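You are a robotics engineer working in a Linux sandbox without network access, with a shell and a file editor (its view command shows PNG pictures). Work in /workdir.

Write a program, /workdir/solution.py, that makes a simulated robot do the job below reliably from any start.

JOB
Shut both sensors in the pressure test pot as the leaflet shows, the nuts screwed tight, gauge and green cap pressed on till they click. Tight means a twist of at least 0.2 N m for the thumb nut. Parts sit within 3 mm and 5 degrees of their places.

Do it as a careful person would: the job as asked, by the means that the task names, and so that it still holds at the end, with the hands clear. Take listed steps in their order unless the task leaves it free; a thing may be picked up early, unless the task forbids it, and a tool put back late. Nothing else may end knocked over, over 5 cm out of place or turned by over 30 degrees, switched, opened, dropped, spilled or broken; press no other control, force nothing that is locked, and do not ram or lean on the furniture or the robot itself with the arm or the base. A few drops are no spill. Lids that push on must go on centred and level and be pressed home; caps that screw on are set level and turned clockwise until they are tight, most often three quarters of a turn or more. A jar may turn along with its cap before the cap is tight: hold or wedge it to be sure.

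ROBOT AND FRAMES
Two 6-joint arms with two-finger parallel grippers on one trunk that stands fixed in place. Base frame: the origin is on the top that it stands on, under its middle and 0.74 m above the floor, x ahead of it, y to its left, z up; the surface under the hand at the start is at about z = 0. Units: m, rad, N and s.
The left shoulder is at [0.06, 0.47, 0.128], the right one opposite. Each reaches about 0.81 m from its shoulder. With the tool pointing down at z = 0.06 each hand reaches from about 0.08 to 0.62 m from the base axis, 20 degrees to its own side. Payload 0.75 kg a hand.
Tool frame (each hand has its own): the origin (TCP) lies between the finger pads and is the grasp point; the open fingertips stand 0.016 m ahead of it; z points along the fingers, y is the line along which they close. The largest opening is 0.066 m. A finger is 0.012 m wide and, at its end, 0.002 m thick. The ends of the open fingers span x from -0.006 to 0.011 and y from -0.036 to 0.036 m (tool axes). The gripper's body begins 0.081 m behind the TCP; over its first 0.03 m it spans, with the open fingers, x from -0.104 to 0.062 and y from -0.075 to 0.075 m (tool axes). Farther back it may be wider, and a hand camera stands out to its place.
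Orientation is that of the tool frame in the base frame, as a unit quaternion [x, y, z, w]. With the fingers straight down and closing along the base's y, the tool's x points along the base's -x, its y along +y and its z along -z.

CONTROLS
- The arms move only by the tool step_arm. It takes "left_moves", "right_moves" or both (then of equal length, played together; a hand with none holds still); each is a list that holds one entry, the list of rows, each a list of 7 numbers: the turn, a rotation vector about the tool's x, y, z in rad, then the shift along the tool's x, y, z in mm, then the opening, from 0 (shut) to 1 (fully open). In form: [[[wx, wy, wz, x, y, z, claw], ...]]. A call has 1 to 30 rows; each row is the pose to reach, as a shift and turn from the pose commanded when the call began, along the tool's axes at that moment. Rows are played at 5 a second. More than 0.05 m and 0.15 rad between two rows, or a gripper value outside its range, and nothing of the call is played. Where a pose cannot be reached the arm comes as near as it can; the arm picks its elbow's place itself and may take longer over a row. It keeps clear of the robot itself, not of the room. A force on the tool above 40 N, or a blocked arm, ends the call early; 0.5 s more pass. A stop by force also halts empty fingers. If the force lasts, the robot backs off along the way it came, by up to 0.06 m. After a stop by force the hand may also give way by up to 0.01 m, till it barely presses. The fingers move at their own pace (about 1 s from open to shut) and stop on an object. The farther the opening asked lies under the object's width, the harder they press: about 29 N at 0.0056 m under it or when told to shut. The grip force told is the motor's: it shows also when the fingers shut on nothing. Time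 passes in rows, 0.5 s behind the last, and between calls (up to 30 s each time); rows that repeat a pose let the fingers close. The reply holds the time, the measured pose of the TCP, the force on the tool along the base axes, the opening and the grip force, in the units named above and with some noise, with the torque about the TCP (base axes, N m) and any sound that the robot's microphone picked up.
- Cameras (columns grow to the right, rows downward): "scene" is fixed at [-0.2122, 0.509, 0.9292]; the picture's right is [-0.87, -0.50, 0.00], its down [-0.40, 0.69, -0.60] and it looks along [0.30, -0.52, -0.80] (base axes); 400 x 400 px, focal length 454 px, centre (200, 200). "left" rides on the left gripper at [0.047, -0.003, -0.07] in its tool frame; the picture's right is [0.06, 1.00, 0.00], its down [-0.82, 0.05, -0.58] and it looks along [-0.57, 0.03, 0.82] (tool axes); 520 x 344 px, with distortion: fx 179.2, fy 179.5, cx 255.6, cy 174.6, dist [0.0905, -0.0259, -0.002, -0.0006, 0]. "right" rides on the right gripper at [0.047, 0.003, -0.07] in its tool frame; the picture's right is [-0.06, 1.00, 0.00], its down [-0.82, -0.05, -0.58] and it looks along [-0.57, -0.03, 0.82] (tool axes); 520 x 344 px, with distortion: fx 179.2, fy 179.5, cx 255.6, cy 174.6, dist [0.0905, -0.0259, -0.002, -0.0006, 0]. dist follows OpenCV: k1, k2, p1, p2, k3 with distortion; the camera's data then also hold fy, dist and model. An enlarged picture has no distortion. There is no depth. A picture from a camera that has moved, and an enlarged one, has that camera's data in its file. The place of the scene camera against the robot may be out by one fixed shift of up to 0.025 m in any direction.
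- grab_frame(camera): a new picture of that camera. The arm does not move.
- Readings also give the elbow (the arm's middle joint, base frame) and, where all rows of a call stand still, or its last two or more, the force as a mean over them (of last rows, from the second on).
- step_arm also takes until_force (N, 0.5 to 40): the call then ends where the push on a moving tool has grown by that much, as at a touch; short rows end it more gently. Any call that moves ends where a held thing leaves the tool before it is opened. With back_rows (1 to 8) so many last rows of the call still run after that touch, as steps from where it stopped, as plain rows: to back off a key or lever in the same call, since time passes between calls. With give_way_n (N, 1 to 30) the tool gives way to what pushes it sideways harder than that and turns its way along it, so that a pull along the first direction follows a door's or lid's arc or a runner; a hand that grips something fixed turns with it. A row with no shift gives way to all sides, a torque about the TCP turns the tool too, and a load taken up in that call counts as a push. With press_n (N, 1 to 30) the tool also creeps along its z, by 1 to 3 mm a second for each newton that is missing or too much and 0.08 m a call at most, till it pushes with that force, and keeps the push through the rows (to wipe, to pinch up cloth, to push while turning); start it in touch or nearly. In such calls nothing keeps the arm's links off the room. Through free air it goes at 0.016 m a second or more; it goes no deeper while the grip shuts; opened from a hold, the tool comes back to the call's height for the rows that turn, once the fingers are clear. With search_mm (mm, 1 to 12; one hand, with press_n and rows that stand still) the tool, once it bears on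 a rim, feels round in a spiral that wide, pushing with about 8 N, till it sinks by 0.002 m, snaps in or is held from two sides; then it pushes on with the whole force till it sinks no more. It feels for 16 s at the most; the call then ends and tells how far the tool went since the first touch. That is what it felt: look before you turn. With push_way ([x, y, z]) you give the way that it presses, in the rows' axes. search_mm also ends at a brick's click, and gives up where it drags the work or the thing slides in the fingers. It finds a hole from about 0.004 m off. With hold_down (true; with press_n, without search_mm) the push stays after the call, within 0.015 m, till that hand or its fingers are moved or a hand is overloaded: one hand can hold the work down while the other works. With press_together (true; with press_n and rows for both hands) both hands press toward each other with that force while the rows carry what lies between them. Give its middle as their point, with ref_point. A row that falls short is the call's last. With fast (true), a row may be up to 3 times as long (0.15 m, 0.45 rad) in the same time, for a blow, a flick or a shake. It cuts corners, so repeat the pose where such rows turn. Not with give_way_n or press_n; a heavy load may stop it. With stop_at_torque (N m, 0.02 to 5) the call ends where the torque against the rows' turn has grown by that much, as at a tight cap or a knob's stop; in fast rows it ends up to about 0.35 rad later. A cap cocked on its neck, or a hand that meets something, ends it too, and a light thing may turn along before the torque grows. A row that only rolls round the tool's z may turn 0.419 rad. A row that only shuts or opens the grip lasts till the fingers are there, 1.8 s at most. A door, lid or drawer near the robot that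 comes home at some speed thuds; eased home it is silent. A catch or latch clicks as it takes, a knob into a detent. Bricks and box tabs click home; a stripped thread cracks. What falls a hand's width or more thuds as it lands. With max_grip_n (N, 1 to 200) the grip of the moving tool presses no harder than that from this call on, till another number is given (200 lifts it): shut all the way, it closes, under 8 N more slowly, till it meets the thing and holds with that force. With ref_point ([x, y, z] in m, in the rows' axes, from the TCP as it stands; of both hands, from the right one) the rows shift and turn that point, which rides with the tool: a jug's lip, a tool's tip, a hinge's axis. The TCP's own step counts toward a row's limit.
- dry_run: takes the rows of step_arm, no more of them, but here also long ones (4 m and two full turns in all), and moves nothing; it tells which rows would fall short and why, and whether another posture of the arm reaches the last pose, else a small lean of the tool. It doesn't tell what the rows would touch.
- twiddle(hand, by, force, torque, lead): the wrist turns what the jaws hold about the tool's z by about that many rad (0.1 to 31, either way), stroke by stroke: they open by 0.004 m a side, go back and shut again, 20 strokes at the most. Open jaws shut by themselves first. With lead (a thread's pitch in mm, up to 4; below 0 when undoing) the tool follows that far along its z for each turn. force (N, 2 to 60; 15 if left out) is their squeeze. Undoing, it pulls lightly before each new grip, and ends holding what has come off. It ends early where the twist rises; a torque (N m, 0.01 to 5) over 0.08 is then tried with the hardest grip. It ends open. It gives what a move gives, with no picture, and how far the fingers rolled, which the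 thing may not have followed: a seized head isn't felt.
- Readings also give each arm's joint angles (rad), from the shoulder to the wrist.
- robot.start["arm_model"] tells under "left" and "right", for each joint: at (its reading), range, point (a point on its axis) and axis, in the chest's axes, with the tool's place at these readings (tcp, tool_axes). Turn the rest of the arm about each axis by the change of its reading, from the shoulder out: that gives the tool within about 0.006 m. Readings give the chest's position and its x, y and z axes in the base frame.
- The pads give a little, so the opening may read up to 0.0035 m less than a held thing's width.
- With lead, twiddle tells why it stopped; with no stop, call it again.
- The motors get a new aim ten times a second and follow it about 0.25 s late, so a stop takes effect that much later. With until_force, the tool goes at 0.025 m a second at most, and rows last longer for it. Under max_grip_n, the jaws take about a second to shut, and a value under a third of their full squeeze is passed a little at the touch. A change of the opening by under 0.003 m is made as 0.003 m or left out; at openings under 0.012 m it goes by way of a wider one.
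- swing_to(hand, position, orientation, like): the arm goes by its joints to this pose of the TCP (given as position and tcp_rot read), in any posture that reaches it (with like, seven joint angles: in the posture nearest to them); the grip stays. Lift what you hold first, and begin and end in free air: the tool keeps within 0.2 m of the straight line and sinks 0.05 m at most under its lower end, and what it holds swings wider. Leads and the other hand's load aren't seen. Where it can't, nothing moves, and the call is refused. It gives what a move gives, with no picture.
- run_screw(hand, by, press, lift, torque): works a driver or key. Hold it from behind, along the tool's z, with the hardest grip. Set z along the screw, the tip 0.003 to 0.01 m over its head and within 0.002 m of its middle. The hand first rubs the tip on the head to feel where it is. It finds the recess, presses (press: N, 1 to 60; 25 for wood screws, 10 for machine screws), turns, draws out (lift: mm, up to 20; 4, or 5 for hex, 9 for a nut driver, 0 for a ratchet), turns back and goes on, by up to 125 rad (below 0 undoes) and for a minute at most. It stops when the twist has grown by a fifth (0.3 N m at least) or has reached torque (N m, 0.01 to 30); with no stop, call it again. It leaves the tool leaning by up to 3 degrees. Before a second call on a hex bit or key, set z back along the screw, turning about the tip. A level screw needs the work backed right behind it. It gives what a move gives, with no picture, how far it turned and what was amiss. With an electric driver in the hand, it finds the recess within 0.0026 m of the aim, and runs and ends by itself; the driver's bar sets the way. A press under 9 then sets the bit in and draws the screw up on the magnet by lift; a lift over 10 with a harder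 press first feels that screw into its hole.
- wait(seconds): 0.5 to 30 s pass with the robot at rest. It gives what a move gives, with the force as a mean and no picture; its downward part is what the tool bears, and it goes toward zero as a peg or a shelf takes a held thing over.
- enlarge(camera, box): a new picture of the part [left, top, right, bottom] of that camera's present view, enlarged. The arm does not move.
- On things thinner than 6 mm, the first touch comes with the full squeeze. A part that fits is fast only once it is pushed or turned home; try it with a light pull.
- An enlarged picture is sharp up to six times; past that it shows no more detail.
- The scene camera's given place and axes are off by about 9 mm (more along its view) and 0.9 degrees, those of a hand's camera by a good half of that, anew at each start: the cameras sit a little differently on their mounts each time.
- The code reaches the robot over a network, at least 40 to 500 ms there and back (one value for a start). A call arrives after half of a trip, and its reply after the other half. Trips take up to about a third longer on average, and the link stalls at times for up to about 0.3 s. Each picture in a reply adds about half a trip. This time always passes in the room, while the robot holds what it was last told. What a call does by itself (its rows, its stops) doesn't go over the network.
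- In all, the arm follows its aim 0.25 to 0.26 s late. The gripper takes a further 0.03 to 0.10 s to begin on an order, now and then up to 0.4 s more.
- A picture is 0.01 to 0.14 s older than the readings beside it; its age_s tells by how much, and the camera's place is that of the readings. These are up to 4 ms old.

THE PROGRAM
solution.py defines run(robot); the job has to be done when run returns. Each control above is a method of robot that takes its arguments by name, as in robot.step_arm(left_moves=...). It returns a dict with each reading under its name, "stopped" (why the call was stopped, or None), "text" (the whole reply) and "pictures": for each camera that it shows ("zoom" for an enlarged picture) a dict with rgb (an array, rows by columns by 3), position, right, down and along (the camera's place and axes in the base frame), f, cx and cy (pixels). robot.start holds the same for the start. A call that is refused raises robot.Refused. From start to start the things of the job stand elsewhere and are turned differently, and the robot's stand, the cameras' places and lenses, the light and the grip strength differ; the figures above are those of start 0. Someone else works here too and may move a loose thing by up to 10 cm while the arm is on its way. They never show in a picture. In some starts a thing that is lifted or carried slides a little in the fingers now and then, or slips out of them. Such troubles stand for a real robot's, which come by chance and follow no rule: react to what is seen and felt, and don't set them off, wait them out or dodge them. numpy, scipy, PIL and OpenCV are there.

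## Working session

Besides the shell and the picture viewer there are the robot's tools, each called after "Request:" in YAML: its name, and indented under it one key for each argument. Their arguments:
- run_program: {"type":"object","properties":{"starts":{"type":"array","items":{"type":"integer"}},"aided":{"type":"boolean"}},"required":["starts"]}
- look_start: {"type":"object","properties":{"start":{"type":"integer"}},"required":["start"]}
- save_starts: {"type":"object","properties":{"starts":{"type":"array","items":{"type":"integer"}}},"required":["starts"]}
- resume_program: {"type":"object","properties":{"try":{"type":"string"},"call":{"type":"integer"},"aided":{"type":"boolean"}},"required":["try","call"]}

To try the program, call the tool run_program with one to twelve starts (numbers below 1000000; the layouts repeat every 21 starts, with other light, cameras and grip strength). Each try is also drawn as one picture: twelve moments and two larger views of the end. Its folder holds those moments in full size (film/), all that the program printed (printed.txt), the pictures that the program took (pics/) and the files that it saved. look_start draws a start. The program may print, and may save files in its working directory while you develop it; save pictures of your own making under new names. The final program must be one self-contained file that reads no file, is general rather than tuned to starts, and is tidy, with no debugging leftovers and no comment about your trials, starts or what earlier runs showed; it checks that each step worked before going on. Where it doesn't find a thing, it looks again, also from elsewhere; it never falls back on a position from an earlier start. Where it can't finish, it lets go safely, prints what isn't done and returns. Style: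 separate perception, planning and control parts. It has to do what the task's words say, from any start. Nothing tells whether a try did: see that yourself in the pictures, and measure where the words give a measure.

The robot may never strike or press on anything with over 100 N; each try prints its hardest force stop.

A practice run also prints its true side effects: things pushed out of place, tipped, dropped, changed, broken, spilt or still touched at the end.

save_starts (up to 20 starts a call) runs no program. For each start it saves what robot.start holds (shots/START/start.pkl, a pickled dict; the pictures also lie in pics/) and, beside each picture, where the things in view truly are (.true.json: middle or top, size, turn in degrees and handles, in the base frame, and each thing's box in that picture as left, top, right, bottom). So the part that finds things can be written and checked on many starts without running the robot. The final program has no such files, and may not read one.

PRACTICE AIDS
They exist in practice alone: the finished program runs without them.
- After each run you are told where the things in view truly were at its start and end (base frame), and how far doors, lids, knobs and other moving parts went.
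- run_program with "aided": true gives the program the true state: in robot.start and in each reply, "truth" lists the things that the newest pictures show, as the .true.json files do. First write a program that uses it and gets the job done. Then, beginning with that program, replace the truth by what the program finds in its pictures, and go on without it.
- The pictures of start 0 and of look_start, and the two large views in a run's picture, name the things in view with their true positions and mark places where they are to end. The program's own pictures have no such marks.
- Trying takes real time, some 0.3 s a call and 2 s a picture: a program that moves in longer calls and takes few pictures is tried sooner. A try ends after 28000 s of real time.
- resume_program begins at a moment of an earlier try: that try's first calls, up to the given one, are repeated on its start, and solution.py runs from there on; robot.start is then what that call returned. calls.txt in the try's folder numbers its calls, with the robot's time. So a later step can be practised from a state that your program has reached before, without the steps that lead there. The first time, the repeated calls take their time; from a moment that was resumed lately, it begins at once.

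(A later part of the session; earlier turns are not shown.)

```bash
cd /workdir; cat src/a_geometry.py src/b_parts.py
```

```text
import functools
import itertools

import cv2
import numpy as np
from scipy.spatial.transform import Rotation

# ======================================================================
# Geometry. Lengths are in mm, poses are 4 x 4 matrices.
# ======================================================================

DEG = np.pi / 180
UP = np.array([0.0, 0.0, 1.0])


def pose(position=(0, 0, 0), rotation=None):
    T = np.eye(4)
    T[:3, 3] = position
    if rotation is not None:
        T[:3, :3] = rotation
    return T


def shift(x=0.0, y=0.0, z=0.0):
    return pose((x, y, z))


def turn(x=0.0, y=0.0, z=0.0):
    """The pose that only turns, by this rotation vector."""
    return pose(rotation=cv2.Rodrigues(np.array([x, y, z], float))[0])


def inverse(T):
    return pose(-T[:3, :3].T @ T[:3, 3], T[:3, :3].T)


def apply(T, points):
    return np.asarray(points, float) @ T[:3, :3].T + T[:3, 3]


def step_pose(step):
    """The pose for a step [rotation vector, shift]."""
    return shift(*step[3:]) @ turn(*step[:3])


def step_of(T):
    return np.r_[Rotation.from_matrix(T[:3, :3]).as_rotvec(), T[:3, 3]]


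def adjoint(T):
    """Carries a small step from the frame T to the frame that T is given in."""
    R, p = T[:3, :3], T[:3, 3]
    return np.block([[R, np.zeros((3, 3))], [np.cross(p, R.T).T, R]])


def unit(v):
    v = np.asarray(v, float)
    return v / np.maximum(np.linalg.norm(v, axis=-1, keepdims=True), 1e-12)


def length(v):
    return float(np.linalg.norm(v))


def wrap(angle, period=2 * np.pi):
    return (angle + period / 2) % period - period / 2


def bearing(v):
    return float(np.arctan2(v[1], v[0]))


def compass(angle):
    return np.array([np.cos(angle), np.sin(angle), 0.0])


def tilt_of(T):
    return float(np.arccos(np.clip(T[2, 2], -1, 1)))


class Round:
    """An upright cylinder, cone or tube. `skin` and `top` name how its faces look."""

    def __init__(self, skin, radius, z0, z1, at=(0, 0), top_radius=None, bore=0.0, top=None):
        self.skin, self.top = skin, top or skin
        self.r0, self.r1 = radius, radius if top_radius is None else top_radius
        self.z0, self.z1, self.bore = z0, z1, bore
        self.at = np.array([at[0], at[1], 0.0])
        self.slope = (self.r1 - self.r0) / (z1 - z0)
        self.aside = bool(self.at.any())

    def hit(self, eye, rays):
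        """How far along each ray the solid is met, and whether on its top."""
        o = eye - self.at
        dx, dy, dz = rays.T
        cap_z, cap_r = (self.z1, self.r1) if o[2] > self.z1 else (self.z0, self.r0)
        t = (cap_z - o[2]) / dz
        rho = np.hypot(o[0] + t * dx, o[1] + t * dy)
        cap = np.where((t > 0) & (rho <= cap_r) & (rho >= self.bore), t, np.inf)
        best = cap
        walls = [(self.r0 + self.slope * (o[2] - self.z0), self.slope, -1)]
        if self.bore:
            walls.append((self.bore, 0.0, 1))
        for r, k, side in walls:
            a = dx * dx + dy * dy - (k * dz) ** 2
            b = o[0] * dx + o[1] * dy - k * r * dz
            disc = b * b - a * (o[0] ** 2 + o[1] ** 2 - r * r)
            t = (-b + side * np.sqrt(np.maximum(disc, 0))) / a
            z = o[2] + t * dz
            met = (disc > 0) & (t > 0) & (z >= self.z0) & (z <= self.z1)
            best = np.minimum(best, np.where(met, t, np.inf))
        return best, (best == cap) & (o[2] > self.z1)

    def edges(self, eye, spacing):
        """Points and tangents on the rims and on the outline seen from `eye`."""
        points, tangents = [], []
        rims = [(self.r0, self.z0), (self.r1, self.z1)] if self.z1 - self.z0 > 0.1 else [(self.r1, self.z1)]
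        if self.bore:
            rims += [(self.bore, z) for _, z in rims]
        for r, z in rims:
            a = np.linspace(0, 2 * np.pi, max(10, int(2 * np.pi * r / spacing)), endpoint=False)
            points.append(np.c_[r * np.cos(a), r * np.sin(a), np.full(len(a), z)])
            tangents.append(np.c_[-np.sin(a), np.cos(a), np.zeros(len(a))])
        o = eye - self.at
        cosine = (self.r0 + self.slope * (o[2] - self.z0)) / max(np.hypot(o[0], o[1]), 1e-9)
        count = int(round((self.z1 - self.z0) / spacing))
        if abs(cosine) < 1 and count:
            s = (np.arange(count)[:, None] + 0.5) / count
            for side in (-1, 1):
                out = compass(bearing(o) + side * np.arccos(cosine))
                foot, head = out * self.r0 + UP * self.z0, out * self.r1 + UP * self.z1
                points.append(foot + s * (head - foot))
                tangents.append(np.tile(unit(head - foot), (count, 1)))
        return np.vstack(points) + self.at, np.vstack(tangents)

    def distance(self, points):
        """How far the points are from the solid, about; below zero inside."""
        p = points - self.at
        rho = np.hypot(p[..., 0], p[..., 1])
        radial = rho - max(self.r0, self.r1)
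        if self.bore:
            radial = np.maximum(radial, self.bore - rho)
        axial = np.maximum(self.z0 - p[..., 2], p[..., 2] - self.z1)
        return np.hypot(np.maximum(radial, 0), np.maximum(axial, 0)) + np.minimum(np.maximum(radial, axial), 0)


class Prism:
    """The convex solid between two flat faces, whose corners are given in the same order."""

    aside = True

    def __init__(self, skin, first, second, top=None):
        self.skin, self.top = skin, top or skin
        self.corners = np.array([first, second], float)
        low, high = self.corners
        ends = [np.cross(face[1] - face[0], face[2] - face[1]) for face in (low, high)]
        normals = unit(np.vstack([np.cross(np.roll(low, -1, axis=0) - low, high - low), *ends]))
        anchors = np.vstack([low, low[0], high[0]])
        self.normals = normals * np.sign(((anchors - self.corners.mean(axis=(0, 1))) * normals).sum(axis=1))[:, None]
        self.offsets = (self.normals * anchors).sum(axis=1)

    def hit(self, eye, rays):
        along = rays @ self.normals.T
        t = (self.offsets - self.normals @ eye) / along
        entries = np.where(along < 0, t, -np.inf)
        near, far = entries.max(axis=1), np.where(along < 0, np.inf, t).min(axis=1)
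        return np.where((near < far) & (near > 0), near, np.inf), near == entries[:, -1]

    def edges(self, eye, spacing):
        low, high = self.corners
        starts = np.vstack([low, high, low])
        spans = np.vstack([np.roll(low, -1, axis=0), np.roll(high, -1, axis=0), high]) - starts
        counts = np.round(np.linalg.norm(spans, axis=1) / spacing).astype(int)
        which = np.repeat(np.arange(len(starts)), counts)
        share = np.concatenate([(np.arange(n) + 0.5) / max(n, 1) for n in counts])
        return starts[which] + share[:, None] * spans[which], unit(spans)[which]

    def distance(self, points):
        beyond = points @ self.normals.T - self.offsets
        if len(self.normals) > 6:
            return beyond.max(axis=-1)
        return np.linalg.norm(np.maximum(beyond, 0), axis=-1) + np.minimum(beyond.max(axis=-1), 0)


def block(skin, x, y, z, top=None, top_x=None, top_y=None):
    """A box along the axes, which may taper to `top_x` and `top_y`."""
    faces = [[(xs[i], ys[j], height) for i, j in ((0, 0), (1, 0), (1, 1), (0, 1))]
             for xs, ys, height in ((x, y, z[0]), (top_x or x, top_y or y, z[1]))]
    return Prism(skin, *faces, top)


def slab(skin, width, thickness, height, rounding, inset=0.0):
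    """An upright plate with rounded corners."""
    radius = rounding - inset
    profile = [(np.sign(np.cos(corner)) * (width / 2 - rounding) + radius * np.cos(corner + more),
                np.sign(np.sin(corner)) * (height / 2 - rounding) + radius * np.sin(corner + more) + height / 2)
               for corner in np.radians([45, 135, 225, 315]) for more in np.radians([-45, -22.5, 0, 22.5, 45])]
    return Prism(skin, *[[(x, y, z) for x, z in profile] for y in (-thickness / 2, thickness / 2)])


class Shape:
    """A rigid body made of solids."""

    def __init__(self, *solids):
        self.solids = solids
        self.points = np.vstack([solid.edges(np.array([1e4, 0, 0]), 8.0)[0] for solid in solids])
        self.low, self.high = self.points.min(axis=0), self.points.max(axis=0)
        self.middle = (self.low + self.high) / 2
        self.radius = np.linalg.norm(self.points - self.middle, axis=1).max() + 1

    def distance(self, points):
        return np.min([solid.distance(points) for solid in self.solids], axis=0)


def gap_between(A, a, B, b, limit):
    """The distance between two placed shapes, or `limit` if it is more."""
    T = inverse(B) @ A
    if length(apply(T, a.middle) - b.middle) > a.radius + b.radius + limit:
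        return limit
    for T, first, second in ((T, a, b), (inverse(T), b, a)):
        points = apply(T, first.points)
        points = points[np.all((points > second.low - abs(limit)) & (points < second.high + abs(limit)), axis=1)]
        if len(points):
            limit = min(limit, second.distance(points).min())
    return limit


@functools.lru_cache(None)
def bar(radius, span):
    return Shape(Round('robot', radius, 0, span))


def link(start, end, radius):
    """Pose and shape of a round bar between two points."""
    span = np.subtract(end, start)
    side = unit(np.cross(span, (0.36, 0.48, 0.8)))
    return pose(start, np.c_[side, np.cross(unit(span), side), unit(span)]), bar(radius, round(length(span)))


class Chain:
    """The kinematics of one arm."""

    JOINTS = [0, 1, 3, 4, 5, 6]

    def __init__(self, model, chest):
        self.home = np.array(model['at'])[self.JOINTS]
        self.limits = np.array(model['range'])[self.JOINTS]
        self.pivots = apply(chest, np.array(model['point'])[self.JOINTS] * 1000)
        self.axes = unit(np.array(model['axis'])[self.JOINTS]) @ chest[:3, :3].T
        axes = Rotation.from_matrix(np.array(model['tool_axes']).T).as_matrix()
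        self.tool = chest @ pose(np.array(model['tcp']) * 1000, axes)
        self.shoulder, self.elbow, self.wrist = self.pivots[[1, 2, 4]]
        self.handed = np.sign(self.axes[5] @ self.tool[:3, 2])

    def rolled(self, q, roll):
        """The posture with the wrist turned this far about the tool's z from its middle."""
        return np.r_[q[:5], self.handed * roll]

    def forward(self, q):
        """The tool's pose, its Jacobian in the tool's frame, and the joints' places."""
        R, p = np.eye(3), np.zeros(3)
        axes, pivots = np.zeros((6, 3)), np.zeros((6, 3))
        for i in range(6):
            axes[i], pivots[i] = R @ self.axes[i], R @ self.pivots[i] + p
            R = R @ cv2.Rodrigues(self.axes[i] * (q[i] - self.home[i]))[0]
            p = pivots[i] - R @ self.pivots[i]
        T = pose(p, R) @ self.tool
        R = T[:3, :3]
        return T, np.vstack([(axes @ R).T, (np.cross(axes, T[:3, 3] - pivots) @ R).T]), pivots

    def refine(self, T, q):
        """The joint angles near q that put the tool at T, or None."""
        q = np.array(q, float)
        for _ in range(12):
            reached, J, _ = self.forward(q)
            miss = step_of(inverse(reached) @ T)
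            if length(miss[:3]) < 1e-5 and length(miss[3:]) < 3e-3:
                return q
            change = np.linalg.lstsq(J, miss, rcond=None)[0]
            q += change * min(1.0, 0.6 / np.abs(change).max())
        return None

    def solve(self, T):
        """The joint angles, elbow up, that put the tool at T, or None."""
        upper, fore = length(self.elbow - self.shoulder), length(self.wrist - self.elbow)

        def posture(wrist):
            out = wrist - self.shoulder
            span = length(out)
            lift = np.arccos(np.clip((upper ** 2 + span ** 2 - fore ** 2) / (2 * upper * span), -1, 1))
            bend = np.arccos(np.clip((upper ** 2 + fore ** 2 - span ** 2) / (2 * upper * fore), -1, 1))
            return np.array([bearing(out), -np.arcsin(out[2] / span) - lift, -bend])

        wrist = apply(T @ inverse(self.tool), self.wrist)
        if length(wrist - self.shoulder) > upper + fore - 2:
            return None
        change = posture(wrist) - posture(self.wrist)
        q = self.home.copy()
        q[:3] += wrap(change[0]) * np.sign(self.axes[0, 2]), change[1], change[2]
        for joint in (4, 5):
            reached, J, _ = self.forward(q)
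            axis, which = reached[:3, :3] @ J[:3, joint], 2 if joint == 4 else 0
            now, wanted = (v - axis * (v @ axis) for v in (reached[:3, which], T[:3, which]))
            q[joint] += np.arctan2(np.cross(now, wanted) @ axis, now @ wanted)
        q = self.refine(T, q)
        return None if q is None else wrap(q)

    def margin(self, q):
        """How far the nearest joint is from its limit."""
        return float(np.minimum(q - self.limits[:, 0], self.limits[:, 1] - q).min())


# ======================================================================
# The parts and the robot: their sizes and looks.
# ======================================================================

HANDS = ('left', 'right')
OPEN = 66.0
FINGERTIP = np.array([3.5, 0.0, 14.56])

# How a face stands out: by its lightness, its red against green and its blue against green (all as
# logarithms), and how much a step in lightness of either sign counts as well.
SKINS = {
    'ground': (0, 0, 0, 0), 'robot': (-1, 0, 0, 0), 'black': (-1, 0, 0, 0), 'hole': (-1, 0, 0, 0),
    'white': (1, 0, 0, 0), 'red': (0, 1, 0, 0), 'green': (0, -1, -0.5, 0), 'blue': (0, -0.7, 0.7, 0),
    'yellow': (0, 0, -1, 0), 'yellow top': (1, 0, -1, 0), 'brass': (0, 0.3, -1, 0), 'wood': (0, 1, -0.5, 0),
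    'steel': (0, 0, 1.5, 0.6), 'steel top': (0, 0, 1.5, 0.6), 'glass': (0, -3, 1, 0.2),
    'paper': (0, 0, 1.5, 0.2),
}
SKIN_NUMBER = {skin: number for number, skin in enumerate(SKINS)}
SKIN_WEIGHTS = np.array(list(SKINS.values()), float)

RODS = [62 * compass(angle * DEG) for angle in (90, 210, 330)]
ROD_TOP = 130.0
INLET = np.array([0.0, -91.1, 0.0])
INLET_TOP = 35.2
SLOT = 10.05
LID_TOP = 13.2

SHAPES = {
    'base': Shape(
        Round('steel', 74, 1, 13.3), Round('steel', 74, 13.3, 14, top_radius=73.3, top='steel top'),
        Round('steel', 44.5, 14, 24), Round('steel', 44.5, 24, 26, top_radius=42.5, top='steel top'),
        block('steel', (-13.5, 13.5), (-103.7, -70), (0, 14.1), top='steel top'),
        Round('brass', 6.5, 14.1, 24.1, INLET), Round('brass', 3.7, 24.1, INLET_TOP - 0.7, INLET),
        Round('brass', 3.7, INLET_TOP - 0.7, INLET_TOP, INLET, top_radius=3),
        *[Round('steel', 3, 14, ROD_TOP - 3, rod) for rod in RODS],
        *[Round('steel', 2.5, ROD_TOP - 3, ROD_TOP, rod, top_radius=2) for rod in RODS]),
    'lower seal': Shape(Round('black', 52.5, 0, 6, bore=45.5)),
    'upper seal': Shape(Round('red', 54, 5.7, 8, bore=45.4), Round('red', 54, 0, 5.7, bore=50.5)),
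    'cradle': Shape(
        block('yellow', (-37, 37), (-21, 21), (0, 5)),
        *[block('yellow', (-37, 37), y, (5, 20), top='yellow top') for y in ((-21, -16.5), (-3.6, 3.6), (16.5, 21))],
        *[block('yellow', x, (-21, 21), (5, 20), top='yellow top') for x in ((-37, -34.6), (34.6, 37))]),
    'sensor': Shape(slab('black', 68, 9.9, 30.5, 9), slab('black', 68, 11.7, 30.5, 9, 0.9),
                    Round('steel', 5.5, 30.5, 34.5), Round('steel', 4.35, 34.5, 55.5), Round('steel', 3.6, 55.5, 68)),
    'barrel': Shape(Round('glass', 50, 0, 90, bore=45.3)),
    'lid': Shape(
        Round('blue', 44.5, 0, 6), Round('blue', 72, 6, 12.2), Round('blue', 72, 12.2, 13.2, top_radius=71),
        Round('brass', 10.9, 13.2, 34.7), Round('brass', 10.9, 34.7, 35, top_radius=10.6),
        Round('hole', 4.3, 35, 35.02), *[Round('hole', 3.55, 13.2, 13.22, rod) for rod in RODS]),
    'nut': Shape(Round('brass', 7.5, 0, 5), Round('brass', 12.37, 5, 14), Round('brass', 12.37, 14, 15, top_radius=11.3)),
    'gauge': Shape(Round('brass', 4, 0, 12), Round('brass', 7.6, 12, 20),
                   Round('black', 24.9, 20.5, 42.3), Round('black', 24.9, 42.3, 43, top_radius=24.2),
                   Round('white', 22.85, 43, 43.02)),
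    'cap': Shape(Round('green', 6.7, 0, 13), Round('green', 6.7, 13, 14, top_radius=5.9)),
    'holder': Shape(block('wood', (-75, 75), (-34, 34), (0, 16))),
    'leaflet': Shape(block('paper', (-210, 210), (-97, 97), (0, 265), top_y=(34, 42))),
}

MAST = [(np.eye(4), Shape(Round('robot', 52, 0, 62), Round('robot', 35, 62, 106))),
        link((-3, 0, 100), (-195, 0, 710), 23)]
ARM_FOOT = Shape(Round('robot', 122, 29, 91))
SEAL_REST = Shape(Round('wood', 64, -9, -2))


def across(side, opening, inner, outer):
    return tuple(sorted((side * (opening / 2 + inner), side * (opening / 2 + outer))))


def finger(side, opening, spare=0.0):
    """One finger in the tool's frame; `spare` makes it that much stouter."""
    return block('robot', (-23.3 - spare, 20 + spare), across(side, opening, 6 - spare, 28.8 + spare),
                 (-45, 14.56 + spare), top_x=(-1.46 - spare, 8.54 + spare),
                 top_y=across(side, opening, -0.1 - spare, 1.56 + spare))


@functools.lru_cache(None)
def gripper(opening):
    """The fingers, and the rest of the hand with its cameras, for an opening in whole mm."""
    return Shape(finger(1, opening, 0.4), finger(-1, opening, 0.4)), Shape(
        *[block('robot', (-25, 27), across(side, opening, 4, 30), (-73, -40)) for side in (1, -1)],
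        *[block('robot', rail, (-75, 75), (-82, -73)) for rail in ((-19, -9), (9, 19))],
        block('robot', (-19, 19), (-76, 76), (-93, -81)),
        block('robot', (-25, 25), (-76, 76), (-102, -92)),
        block('robot', (-41, -19), (-13, 13), (-135, -84.5)),
        block('robot', (-110, -45), (-26, 26), (-145, -99)),
        block('robot', (19, 45), (-7, 7), (-97, -83)),
        block('robot', (44, 62), (-11.5, 11.5), (-97, -72.5)),
        Round('robot', 42, -225, -102))


def kind_of(name):
    return name.rstrip(' 123')


def other_than(hand):
    return HANDS[1 - HANDS.index(hand)]
```

```bash
cd /workdir; cat src/c_perception.py
```

```text
# ======================================================================
# Perception: one joint estimate of the parts' poses and of the arms' and
# cameras' own errors, corrected by fitting outlines to pictures.
# ======================================================================

def spread(rotation, position):
    """Six standard deviations from degrees and mm, each given as one number or three."""
    return np.r_[np.ones(3) * rotation * DEG, np.ones(3) * position]


def read_pose(reading, hand):
    return pose(np.array(reading[hand + '_position']) * 1000,
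                Rotation.from_quat(reading[hand + '_tcp_rot']).as_matrix())


def picture_pose(picture):
    axes = np.c_[picture['right'], picture['down'], picture['along']]
    return pose(np.array(picture['position']) * 1000, Rotation.from_matrix(axes).as_matrix())


class Belief:
    """A Kalman filter over a tree of frames: hands, cameras and parts."""

    JOINT_DOUBT = np.r_[np.full(6, 3.0 * DEG), np.array([0.0, 0.5, 0.5, 0.3, 0.5, 0.0]) * DEG + 1e-6]
    SLACK = spread(0.1, 0.4)
    MOUNT_DOUBT = {'scene': spread(1.0, 15), 'left': spread(0.7, 6), 'right': spread(0.7, 6)}

    def __init__(self, start):
        self.mean, self.slots, self.parents, self.cov = {}, {}, {}, np.zeros((0, 0))
        self.chains, self.joints, self.mounts, self.openings = {}, {}, {}, {}
        self.parts, self.clutter, self.cache = {}, [], {}
        chest = pose(np.array(start['chest position']) * 1000,
                     Rotation.from_matrix(np.array(start['chest axes']).T).as_matrix())
        for hand in HANDS:
            self.chains[hand] = Chain(start['arm_model'][hand], chest)
            self.enter(hand + ' joints', np.zeros(12), self.JOINT_DOUBT)
            self.enter(hand, np.eye(4), self.SLACK)
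            self.joints[hand] = self.chains[hand].home
        self.sense(start)
        for camera, doubt in self.MOUNT_DOUBT.items():
            mount = picture_pose(start['pictures'][camera])
            if camera in HANDS:
                mount = inverse(self.chains[camera].forward(self.joints[camera])[0]) @ mount
            self.mounts[camera] = mount
            self.enter(camera + ' camera', mount, doubt, camera if camera in HANDS else None)

    def enter(self, name, mean, doubt, parent=None):
        """Sets a frame anew, independent of all else."""
        if name not in self.slots:
            self.slots[name] = slice(len(self.cov), len(self.cov) + len(doubt))
            self.cov = np.pad(self.cov, (0, len(doubt)))
        slot = self.slots[name]
        self.cov[slot, :] = self.cov[:, slot] = 0
        self.cov[slot, slot] = np.diag(doubt ** 2)
        self.mean[name], self.parents[name] = mean, parent

    def put(self, name, T, doubt, parent=None):
        self.enter(name, T, doubt, parent)
        self.parts[name] = SHAPES[kind_of(name)]

    def loosen(self, name, doubt):
        slot = self.slots[name]
        self.cov[slot, slot] += np.diag(doubt ** 2)

    def attach(self, name, parent):
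        """From now on the part moves with another frame; it stays where it is."""
        self.mean[name], rows = self.relative(parent, name)
        self.parents[name] = parent
        slot = self.slots[name]
        self.cov[slot, :] = rows @ self.cov
        self.cov[:, slot] = self.cov @ rows.T

    def sense(self, reading):
        """Takes in the arms' readings."""
        for hand in HANDS:
            q = np.array(reading[hand + '_joint angles'])[Chain.JOINTS]
            T, J, _ = self.chains[hand].forward(q)
            weights = np.r_[np.full(3, 1 / 6e-4), np.full(3, 1 / 0.04)]
            miss = step_of(inverse(T) @ read_pose(reading, hand))
            rows = np.vstack([J * weights[:, None], np.eye(6) / 4e-4])
            self.move_joints(hand, q + np.linalg.lstsq(rows, np.r_[miss * weights, np.zeros(6)], rcond=None)[0])
            self.openings[hand] = reading[hand + '_gripper_width'] * 1000

    def move_joints(self, hand, q):
        """What the arm's error had beyond its model fades as the arm moves on."""
        kept = np.exp(-length(q - self.joints[hand]) / 0.5)
        slot = self.slots[hand]
        self.joints[hand] = q
        self.mean[hand] = step_pose(kept * step_of(self.mean[hand]))
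        self.cov[slot, :] *= kept
        self.cov[:, slot] *= kept
        self.cov[slot, slot] += np.diag((1 - kept ** 2) * self.SLACK ** 2)

    def arm(self, hand, q):
        """The tool's true pose at the readings q, its Jacobian by the arm's errors, and the joints' places."""
        errors = self.mean[hand + ' joints']
        key = q.tobytes() + errors.tobytes()
        if self.cache.get(hand, (None,))[0] != key:
            T, J, _ = self.chains[hand].forward(q)
            levers = -T[2, :3] @ J[3:] / 400
            T, J, pivots = self.chains[hand].forward(q + errors[:6] + errors[6:] * levers)
            self.cache[hand] = key, (T, np.c_[J, J * levers], pivots)
        return self.cache[hand][1]

    def joints_for(self, hand, T, near=None):
        """The readings at which the tool is truly at T, or None."""
        chain = self.chains[hand]
        q = chain.solve(T) if near is None else near
        for _ in range(3):
            if q is not None:
                q = chain.refine(chain.forward(q)[0] @ inverse(self.tool_at(hand, q)) @ T, q)
        return q

    def tool_at(self, hand, q):
        return self.arm(hand, q)[0] @ self.mean[hand]

    def where(self, name):
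        if name in HANDS:
            return self.tool_at(name, self.joints[name])
        return np.eye(4) if name is None else self.where(self.parents[name]) @ self.mean[name]

    def jacobian(self, name):
        """How the frame steps, in its own axes, with each entry of the state."""
        J = np.zeros((6, len(self.cov)))
        if name is not None:
            if name in HANDS:
                J[:, self.slots[name + ' joints']] = self.arm(name, self.joints[name])[1]
            else:
                J = self.jacobian(self.parents[name])
            J = adjoint(inverse(self.mean[name])) @ J
            J[:, self.slots[name]] += np.eye(6)
        return J

    def between(self, base, name):
        return inverse(self.where(base)) @ self.where(name)

    def relative(self, base, name):
        T = self.between(base, name)
        return T, self.jacobian(name) - adjoint(inverse(T)) @ self.jacobian(base)

    def doubt(self, base, name):
        """The standard deviations of one frame against another."""
        J = self.relative(base, name)[1]
        return np.sqrt(np.diag(J @ self.cov @ J.T))

    def corrected(self, mean, change):
        self.mean = {name: value + change[self.slots[name]] if value.ndim == 1
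                     else value @ step_pose(change[self.slots[name]]) for name, value in mean.items()}

    def learn(self, J, miss, doubt):
        """Takes in that J times the state's error is `miss`, give or take `doubt`."""
        gain = self.cov @ J.T @ np.linalg.inv(J @ self.cov @ J.T + np.diag(doubt ** 2))
        self.corrected(self.mean, gain @ miss)
        self.cov -= gain @ J @ self.cov
        self.cov = (self.cov + self.cov.T) / 2

    def tie(self, camera, name, doubt):
        """Takes in that the part is within `doubt` of the line of sight on which it is believed to be."""
        T, J = self.relative(camera, name)
        across = np.linalg.svd((T[:3, :3].T @ T[:3, 3])[None])[2][1:]
        self.learn(across @ J[3:], np.zeros(2), np.full(2, doubt))

    def limbs(self, hand, q):
        """Poses and shapes of an arm, without its gripper."""
        pivots = self.arm(hand, q)[2]
        shoulder, elbow, wrist = pivots[[1, 2, 4]]
        return [link(shoulder * (1, 1, 0), shoulder + 35 * UP, 62), link(shoulder, elbow, 48), link(elbow, wrist, 36)]

    def arm_bodies(self, hand, q=None):
        q = self.joints[hand] if q is None else q
        return [(self.tool_at(hand, q), shape) for shape in gripper(round(self.openings[hand]))] + self.limbs(hand, q)

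    def carried_by(self, frame):
        return [name for name in self.parts if self.parents[name] == frame]

    def blockers(self):
        """Poses and shapes of all that may hide a part from a camera."""
        bodies = [(self.where(name), shape) for name, shape in self.parts.items()] + MAST
        return bodies + [body for hand in HANDS for body in self.arm_bodies(hand)]


class View:
    """An undistorted picture, made ready for finding edges."""

    def __init__(self, belief, camera, picture):
        self.camera, self.frame = camera, camera + ' camera'
        self.f, self.centre = picture['f'], np.array([picture['cx'], picture['cy']]) - 0.5
        self.size = np.array(picture['rgb'].shape[1::-1])
        self.colour = cv2.GaussianBlur(picture['rgb'].astype(np.float32), (0, 0), 0.7)
        logs = np.log(self.colour + 12)
        self.tone = np.dstack([logs.mean(axis=2), logs[..., 0] - logs[..., 1], logs[..., 2] - logs[..., 1]])
        if camera in HANDS:
            tool = picture_pose(picture) @ inverse(belief.mounts[camera])
            q = belief.chains[camera].refine(tool, belief.joints[camera])
            belief.move_joints(camera, belief.joints[camera] if q is None else q)
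        self.joints, self.openings = dict(belief.joints), dict(belief.openings)

    def flatten_shadows(self):
        """Leaves no edges within what is dark."""
        level = cv2.threshold((self.tone[..., 0] * 40).astype(np.uint8), 0, 1, cv2.THRESH_OTSU)[0] / 40
        self.tone[..., 0] = np.maximum(self.tone[..., 0], level - 0.1)

    def pixels(self, points):
        return points[..., :2] / np.maximum(points[..., 2:], 1e-3) * self.f + self.centre

    def rays(self, pixels):
        return np.c_[(pixels - self.centre) / self.f, np.ones(len(pixels))]

    def holds(self, pixels, border=3):
        return np.all((pixels > border) & (pixels < self.size - 1 - border), axis=-1)


def sample(image, pixels):
    pixels = pixels.astype(np.float32)
    return cv2.remap(image, pixels[..., 0], pixels[..., 1], cv2.INTER_LINEAR, borderMode=cv2.BORDER_REPLICATE)


def cast(bodies, camera, rays):
    """For each ray of the camera: the depth, the skin and the solid that it meets first."""
    depth, skin, met = np.full(len(rays), np.inf), np.zeros(len(rays), int), np.zeros(len(rays), np.int64)
    directions = unit(rays)
    for T, shape in bodies:
        A = inverse(T) @ camera
        eye, middle = A[:3, 3], A[:3, :3].T @ (shape.middle - A[:3, 3])
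        ahead = np.maximum(directions @ middle, 0)
        near = np.nonzero(middle @ middle - ahead ** 2 < shape.radius ** 2)[0]
        if not len(near):
            continue
        local = rays[near] @ A[:3, :3].T
        for solid in shape.solids:
            with np.errstate(divide='ignore', invalid='ignore'):
                t, on_top = solid.hit(eye, local)
            first = t < depth[near]
            which = near[first]
            depth[which], met[which] = t[first], id(solid)
            skin[which] = np.where(on_top[first], SKIN_NUMBER[solid.top], SKIN_NUMBER[solid.skin])
    return depth, skin, met


class Outline:
    """The points of a shape at which the view should show an edge, and the contrast due there."""

    SPACING = 6.0

    def __init__(self, view, camera, T, shape, bodies):
        self.view = view
        A = inverse(camera) @ T
        eye = inverse(A)[:3, 3]
        spacing = self.SPACING * max(length(eye - shape.middle), 60) / view.f
        edges = [solid.edges(eye, min(spacing, shape.radius / 4)) for solid in shape.solids]
        owners = np.concatenate([np.full(len(e[0]), id(solid), np.int64) for e, solid in zip(edges, shape.solids)])
        self.points, self.tangents = (np.vstack(column) for column in zip(*edges))
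        self.marks = np.concatenate([np.full(len(e[0]), solid.aside) for e, solid in zip(edges, shape.solids)])
        self.weights = np.zeros((len(self.points), 4))
        self.project(A)
        owners = owners[self.keep((self.local[:, 2] > 15) & view.holds(self.pixels))]
        count = len(owners)
        sides = np.vstack([self.pixels - 0.25 * self.normals, self.pixels + 0.25 * self.normals])
        depth, skin, met = (column.reshape(2, count) for column in cast(bodies, camera, view.rays(sides)))
        before, after = SKIN_WEIGHTS[skin]
        self.weights = np.c_[after[:, :3] - before[:, :3], np.maximum(before[:, 3], after[:, 3])]
        own = met == owners
        self.outward = own[0] * 1.0 - own[1]
        stepped = (skin[0] != skin[1]) | ((np.minimum(depth, 1e6).max(axis=0) > self.local[:, 2] + 8)
                                          & (self.weights[:, 3] > 0.5))
        kept = own.any(axis=0) & stepped & (depth.min(axis=0) > self.local[:, 2] - 3.2) & self.weights.any(axis=1)
        self.outward = self.outward[self.keep(kept)]

    def __len__(self):
        return len(self.points)

    def keep(self, which):
        for name in ('points', 'tangents', 'marks', 'weights', 'local', 'pixels', 'normals'):
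            setattr(self, name, getattr(self, name)[which])
        return which

    def project(self, A):
        """Sees the points with the shape at A in the camera's frame."""
        self.A, self.local = A, apply(A, self.points)
        self.pixels = self.view.pixels(self.local)
        along = unit(self.view.pixels(apply(A, self.points + 0.01 * self.tangents)) - self.pixels)
        self.normals = np.c_[-along[:, 1], along[:, 0]]

    def slopes(self, directions):
        """How far the pixels move along these directions with a step of the shape."""
        z = self.local[:, 2:]
        g = np.c_[directions, -(directions * self.local[:, :2]).sum(axis=1, keepdims=True) / z] * self.view.f / z
        g = g @ self.A[:3, :3]
        return np.c_[np.cross(self.points, g), g]

    def contrast(self, steps):
        return np.einsum('ntc,nc->nt', steps, self.weights[:, :3]) + np.abs(steps[..., 0]) * self.weights[:, 3:]

    def best_shift(self, cov, flows):
        """The likeliest mean shift in the picture that the covariance allows; each point flows its own way."""
        reach = 3.5 * np.sqrt(np.diag(cov)) + 1
        pitch = max(1.0, reach.max() / 20)
        shifts = np.stack(np.meshgrid(*[np.arange(-r, r + pitch, pitch) for r in reach]), axis=-1).reshape(-1, 2)
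        tone = cv2.GaussianBlur(self.view.tone, (0, 0), 0.7 * pitch)
        pixels, across = self.pixels[:, None] + shifts @ flows.transpose(0, 2, 1), 1.2 * pitch * self.normals[:, None]
        votes = np.clip(self.contrast(sample(tone, pixels + across) - sample(tone, pixels - across)), -0.1, 0.3)
        unlikely = np.einsum('ni,ij,nj->n', shifts, np.linalg.inv(cov + np.eye(2)), shifts)
        return shifts[np.argmax(votes.mean(axis=0) - 0.002 * unlikely)]

    def offsets(self, reach):
        """How far along its normal each point has its edge, and that edge's contrast if it has one."""
        t = np.arange(-np.ceil(reach) - 1.5, np.ceil(reach) + 1.6, 0.5)
        line = self.pixels[:, None] + t[:, None] * self.normals[:, None]
        along = (self.normals[:, ::-1] * (1, -1))[:, None]
        tone, colour = (sum(sample(image, line + k * along) for k in (-1, 0, 1)) / 3
                        for image in (self.view.tone, self.view.colour))
        t, rows = t[2:-2], np.arange(len(self))
        contrast = self.contrast(tone[:, 4:] - tone[:, :-4])
        slope = np.linalg.norm(colour[:, 3:-1] - colour[:, 1:-3], axis=2)
        rough = np.argmax(contrast * np.exp(-0.5 * (t / reach) ** 2), axis=1)
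        peak = np.clip(np.argmax(slope * (np.abs(np.arange(len(t)) - rough[:, None]) <= 2), axis=1), 1, len(t) - 2)
        a, b, c = (slope[rows, peak + k] for k in (-1, 0, 1))
        offsets = t[peak] + 0.25 * np.clip((a - c) / np.minimum(a - 2 * b + c, -1e-6), -2, 2)
        return offsets, contrast[rows, rough] * ((contrast[rows, rough] > 0.06) & (b > 1.5) & (b >= a) & (b >= c))


class Fit:
    """Fits a shape to a view, searching as far as it may be off unless it is known to be `near`.

    The belief changes only with accept()."""

    FLOOR = np.diag(spread(0.08, 0.08) ** 2)

    def __init__(self, belief, view, name, shape=None, near=False, start=np.zeros(6)):
        self.belief, self.view, self.name, self.near = belief, view, name, near
        self.shape = shape or belief.parts[name]
        self.share, self.marked, self.count, self.surprise, self.strength = 0.0, 0.0, 0, 0.0, 0.0
        self.mean = belief.mean
        J = belief.relative(view.frame, name)[1]
        self.prior = J @ belief.cov @ J.T + np.diag(spread(1e-3, 1e-3) ** 2)
        self.gain = belief.cov @ J.T @ np.linalg.inv(self.prior)
        self.take(start)
        self.run()
        belief.mean = self.mean

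    def or_better(self):
        """The strongest of this fit and of those that begin at the corners of its doubt."""
        sizes, axes = np.linalg.eigh(self.prior[3:, 3:])
        corners = {tuple(np.where(sizes > 1, signs, 0)) for signs in itertools.product((-1.2, 1.2), repeat=3)}
        gain = self.prior[:, 3:] @ axes / np.sqrt(sizes)
        fits = [Fit(self.belief, self.view, self.name, self.shape, start=gain @ corner) for corner in sorted(corners)]
        return max([self] + fits, key=lambda fit: fit.strength * (fit.count >= 12) - 0.001 * fit.surprise)

    def trace(self):
        belief = self.belief
        T = belief.where(self.name)
        bodies = belief.blockers() if self.name in belief.parts else [(T, self.shape)]
        return Outline(self.view, belief.where(self.view.frame), T, self.shape, bodies)

    def take(self, step):
        self.step = step
        self.belief.corrected(self.mean, self.gain @ step)
        return self.belief.between(self.view.frame, self.name)

    def run(self):
        outline = self.trace()
        if len(outline) < 8:
            return
        flows = np.stack([outline.slopes(np.tile(axis, (len(outline), 1))) for axis in np.eye(2)], axis=1)
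        flow = flows.mean(axis=0)
        cov, rest = flow @ self.prior @ flow.T, self.prior
        if np.trace(cov) > 1.5 and not self.near:
            gain = self.prior @ flow.T @ np.linalg.inv(cov + np.eye(2) * max(0.5, np.trace(cov) / 400))
            self.take(self.step + gain @ outline.best_shift(cov, flows @ gain))
            rest = self.prior - gain @ flow @ self.prior
            outline = self.trace()
        if len(outline) < 8:
            return
        G = outline.slopes(outline.normals)
        reach = np.clip(2.5 * np.sqrt(np.einsum('ni,ij,nj->n', G, rest, G).mean()), 3, 4 if self.near else 16)
        while reach > 2:
            outline.project(self.take(self.improve(outline, reach)))
            reach *= 0.65
        outline = self.trace()
        self.count = len(outline)
        if self.count < 8:
            return
        for _ in range(2):
            outline.project(self.take(self.improve(outline, 2.0)))
        self.outline = outline
        self.share = float(np.mean(self.agreeing))
        self.marked = (self.agreeing & outline.marks).sum() / max(outline.marks.sum(), 12)
        self.surprise = float(self.softened()[0] @ np.linalg.solve(self.prior, self.softened()[0]))

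    def improve(self, outline, reach):
        """One robust least-squares step. The seventh unknown is how much larger than life edges look."""
        offsets, contrast = outline.offsets(reach)
        found = contrast > 0
        G = np.c_[outline.slopes(outline.normals), outline.outward]
        target = offsets + G[:, :6] @ self.step
        swell = np.hypot(0.15, 0.08 * self.view.f / outline.local[:, 2].mean())
        prior = np.pad(np.linalg.inv(self.prior), (0, 1))
        x, scale = np.r_[self.step, 0.0], reach / 2.5
        for _ in range(6):
            weights = found / (1 + ((target - G @ x) / scale) ** 2) ** 2 / (0.75 * scale) ** 2
            H, b = G.T @ (G * weights[:, None]), G.T @ (weights * target)
            H[6, 6] += 1 / swell ** 2
            x = np.linalg.solve(H + prior, b)
        self.information = H[:6, :6] - np.outer(H[:6, 6], H[6, :6]) / H[6, 6]
        self.pull = b[:6] - H[:6, 6] * b[6] / H[6, 6]
        self.agreeing = found & (np.abs(target - G @ x) < max(0.8, 3 * swell))
        self.strength = float(np.mean(np.minimum(contrast, 0.4) * self.agreeing))
        return x[:6]

    def softened(self):
        """The step and its covariance, allowing for a model that is not quite exact."""
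        soften = np.linalg.inv(np.eye(6) + self.information @ self.FLOOR)
        cov = np.linalg.inv(np.linalg.inv(self.prior) + soften @ self.information)
        return cov @ soften @ self.pull, cov

    def accept(self):
        step, cov = self.softened()
        self.take(step)
        belief = self.belief
        belief.cov -= self.gain @ (self.prior - cov) @ self.gain.T
        belief.cov = (belief.cov + belief.cov.T) / 2


class Eyes:
    """Takes pictures and keeps the belief true to them."""

    SHARES = {'base': 0.4, 'gauge': 0.35, 'holder': 0.4, 'sensor': 0.4, 'leaflet': 0.4, 'nut': 0.45, 'cap': 0.45}

    def __init__(self, robot, belief):
        self.robot, self.belief = robot, belief
        self.lenses = robot.start['pictures']
        self.denied = set()

    def box(self, camera, points):
        """The part of the camera's picture that shows these points."""
        lens = self.lenses[camera]
        size = np.array(lens['rgb'].shape[1::-1], float)
        local = apply(inverse(self.belief.where(camera + ' camera')), points)
        xy = local[:, :2] / np.maximum(local[:, 2:], 10)
        k1, k2 = lens.get('dist', (0, 0))[:2]
        r2 = np.minimum((xy ** 2).sum(axis=1, keepdims=True), 2.0)
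        pixels = np.clip(xy * (1 + k1 * r2 + k2 * r2 ** 2) * lens['f'] + (lens['cx'], lens['cy']), 0, size)
        low, high = pixels.min(axis=0), pixels.max(axis=0)
        half = size / 2 * np.clip(((high - low + 16) / size).max(), 1 / 5, 1)
        middle = np.clip((low + high) / 2, half, size - half)
        return np.round(np.r_[middle - half, middle + half]).astype(int).tolist()

    def view(self, camera, points=None):
        """A picture of these points, or of all that the camera sees."""
        box = [0, 0, *self.lenses[camera]['rgb'].shape[1::-1]] if points is None else self.box(camera, points)
        return View(self.belief, camera, self.robot.enlarge(camera=camera, box=box)['pictures']['zoom'])

    def good(self, fit):
        return fit.count >= 12 and fit.share >= self.SHARES.get(kind_of(fit.name), 0.55) and fit.surprise < 30

    def confirm(self, view, name, near=False, thorough=False):
        """Whether the view shows the part where it is believed to be; if so, that is learnt from."""
        fit = Fit(self.belief, view, name, near=near)
        if thorough and fit.count >= 12:
            fit = fit.or_better()
        if self.good(fit):
            fit.accept()
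            self.denied.discard(name)
        elif fit.count >= 25 and fit.share < 0.15:
            self.denied.add(name)
        return self.good(fit)

    def follow(self, view, name, doubt):
        """As confirm, but the part may have moved by `doubt`."""
        if self.confirm(view, name):
            return True
        cov = self.belief.cov.copy()
        self.belief.loosen(name, doubt)
        if self.confirm(view, name, thorough=True):
            return True
        self.belief.cov = cov
        return False

    def look(self, camera, *names):
        """Takes a picture of these parts and tells which parts it shows."""
        belief = self.belief
        view = self.view(camera, np.vstack([apply(belief.where(name), belief.parts[name].points) for name in names]))
        seen = set()
        for name in sorted(belief.parts, key=lambda name: name not in names):
            if name not in names:
                found = name != 'leaflet' and self.confirm(view, name)
            else:
                found = self.follow(view, name, spread(5, 4) if belief.parents[name] else spread((0, 0, 6), (6, 6, 0)))
            if found:
                seen.add(name)
        return seen

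    def measure_fingers(self, hand):
        """Learns how the camera sits on the hand from where it sees the fingers."""
        opening = self.belief.openings[hand]
        shape = Shape(finger(1, opening), finger(-1, opening))
        view = self.view(hand, apply(self.belief.where(hand), shape.points[shape.points[:, 2] > -20]))
        view.flatten_shadows()
        for _ in range(2):
            fit = Fit(self.belief, view, hand, shape).or_better()
            if fit.share > 0.5:
                fit.accept()
```

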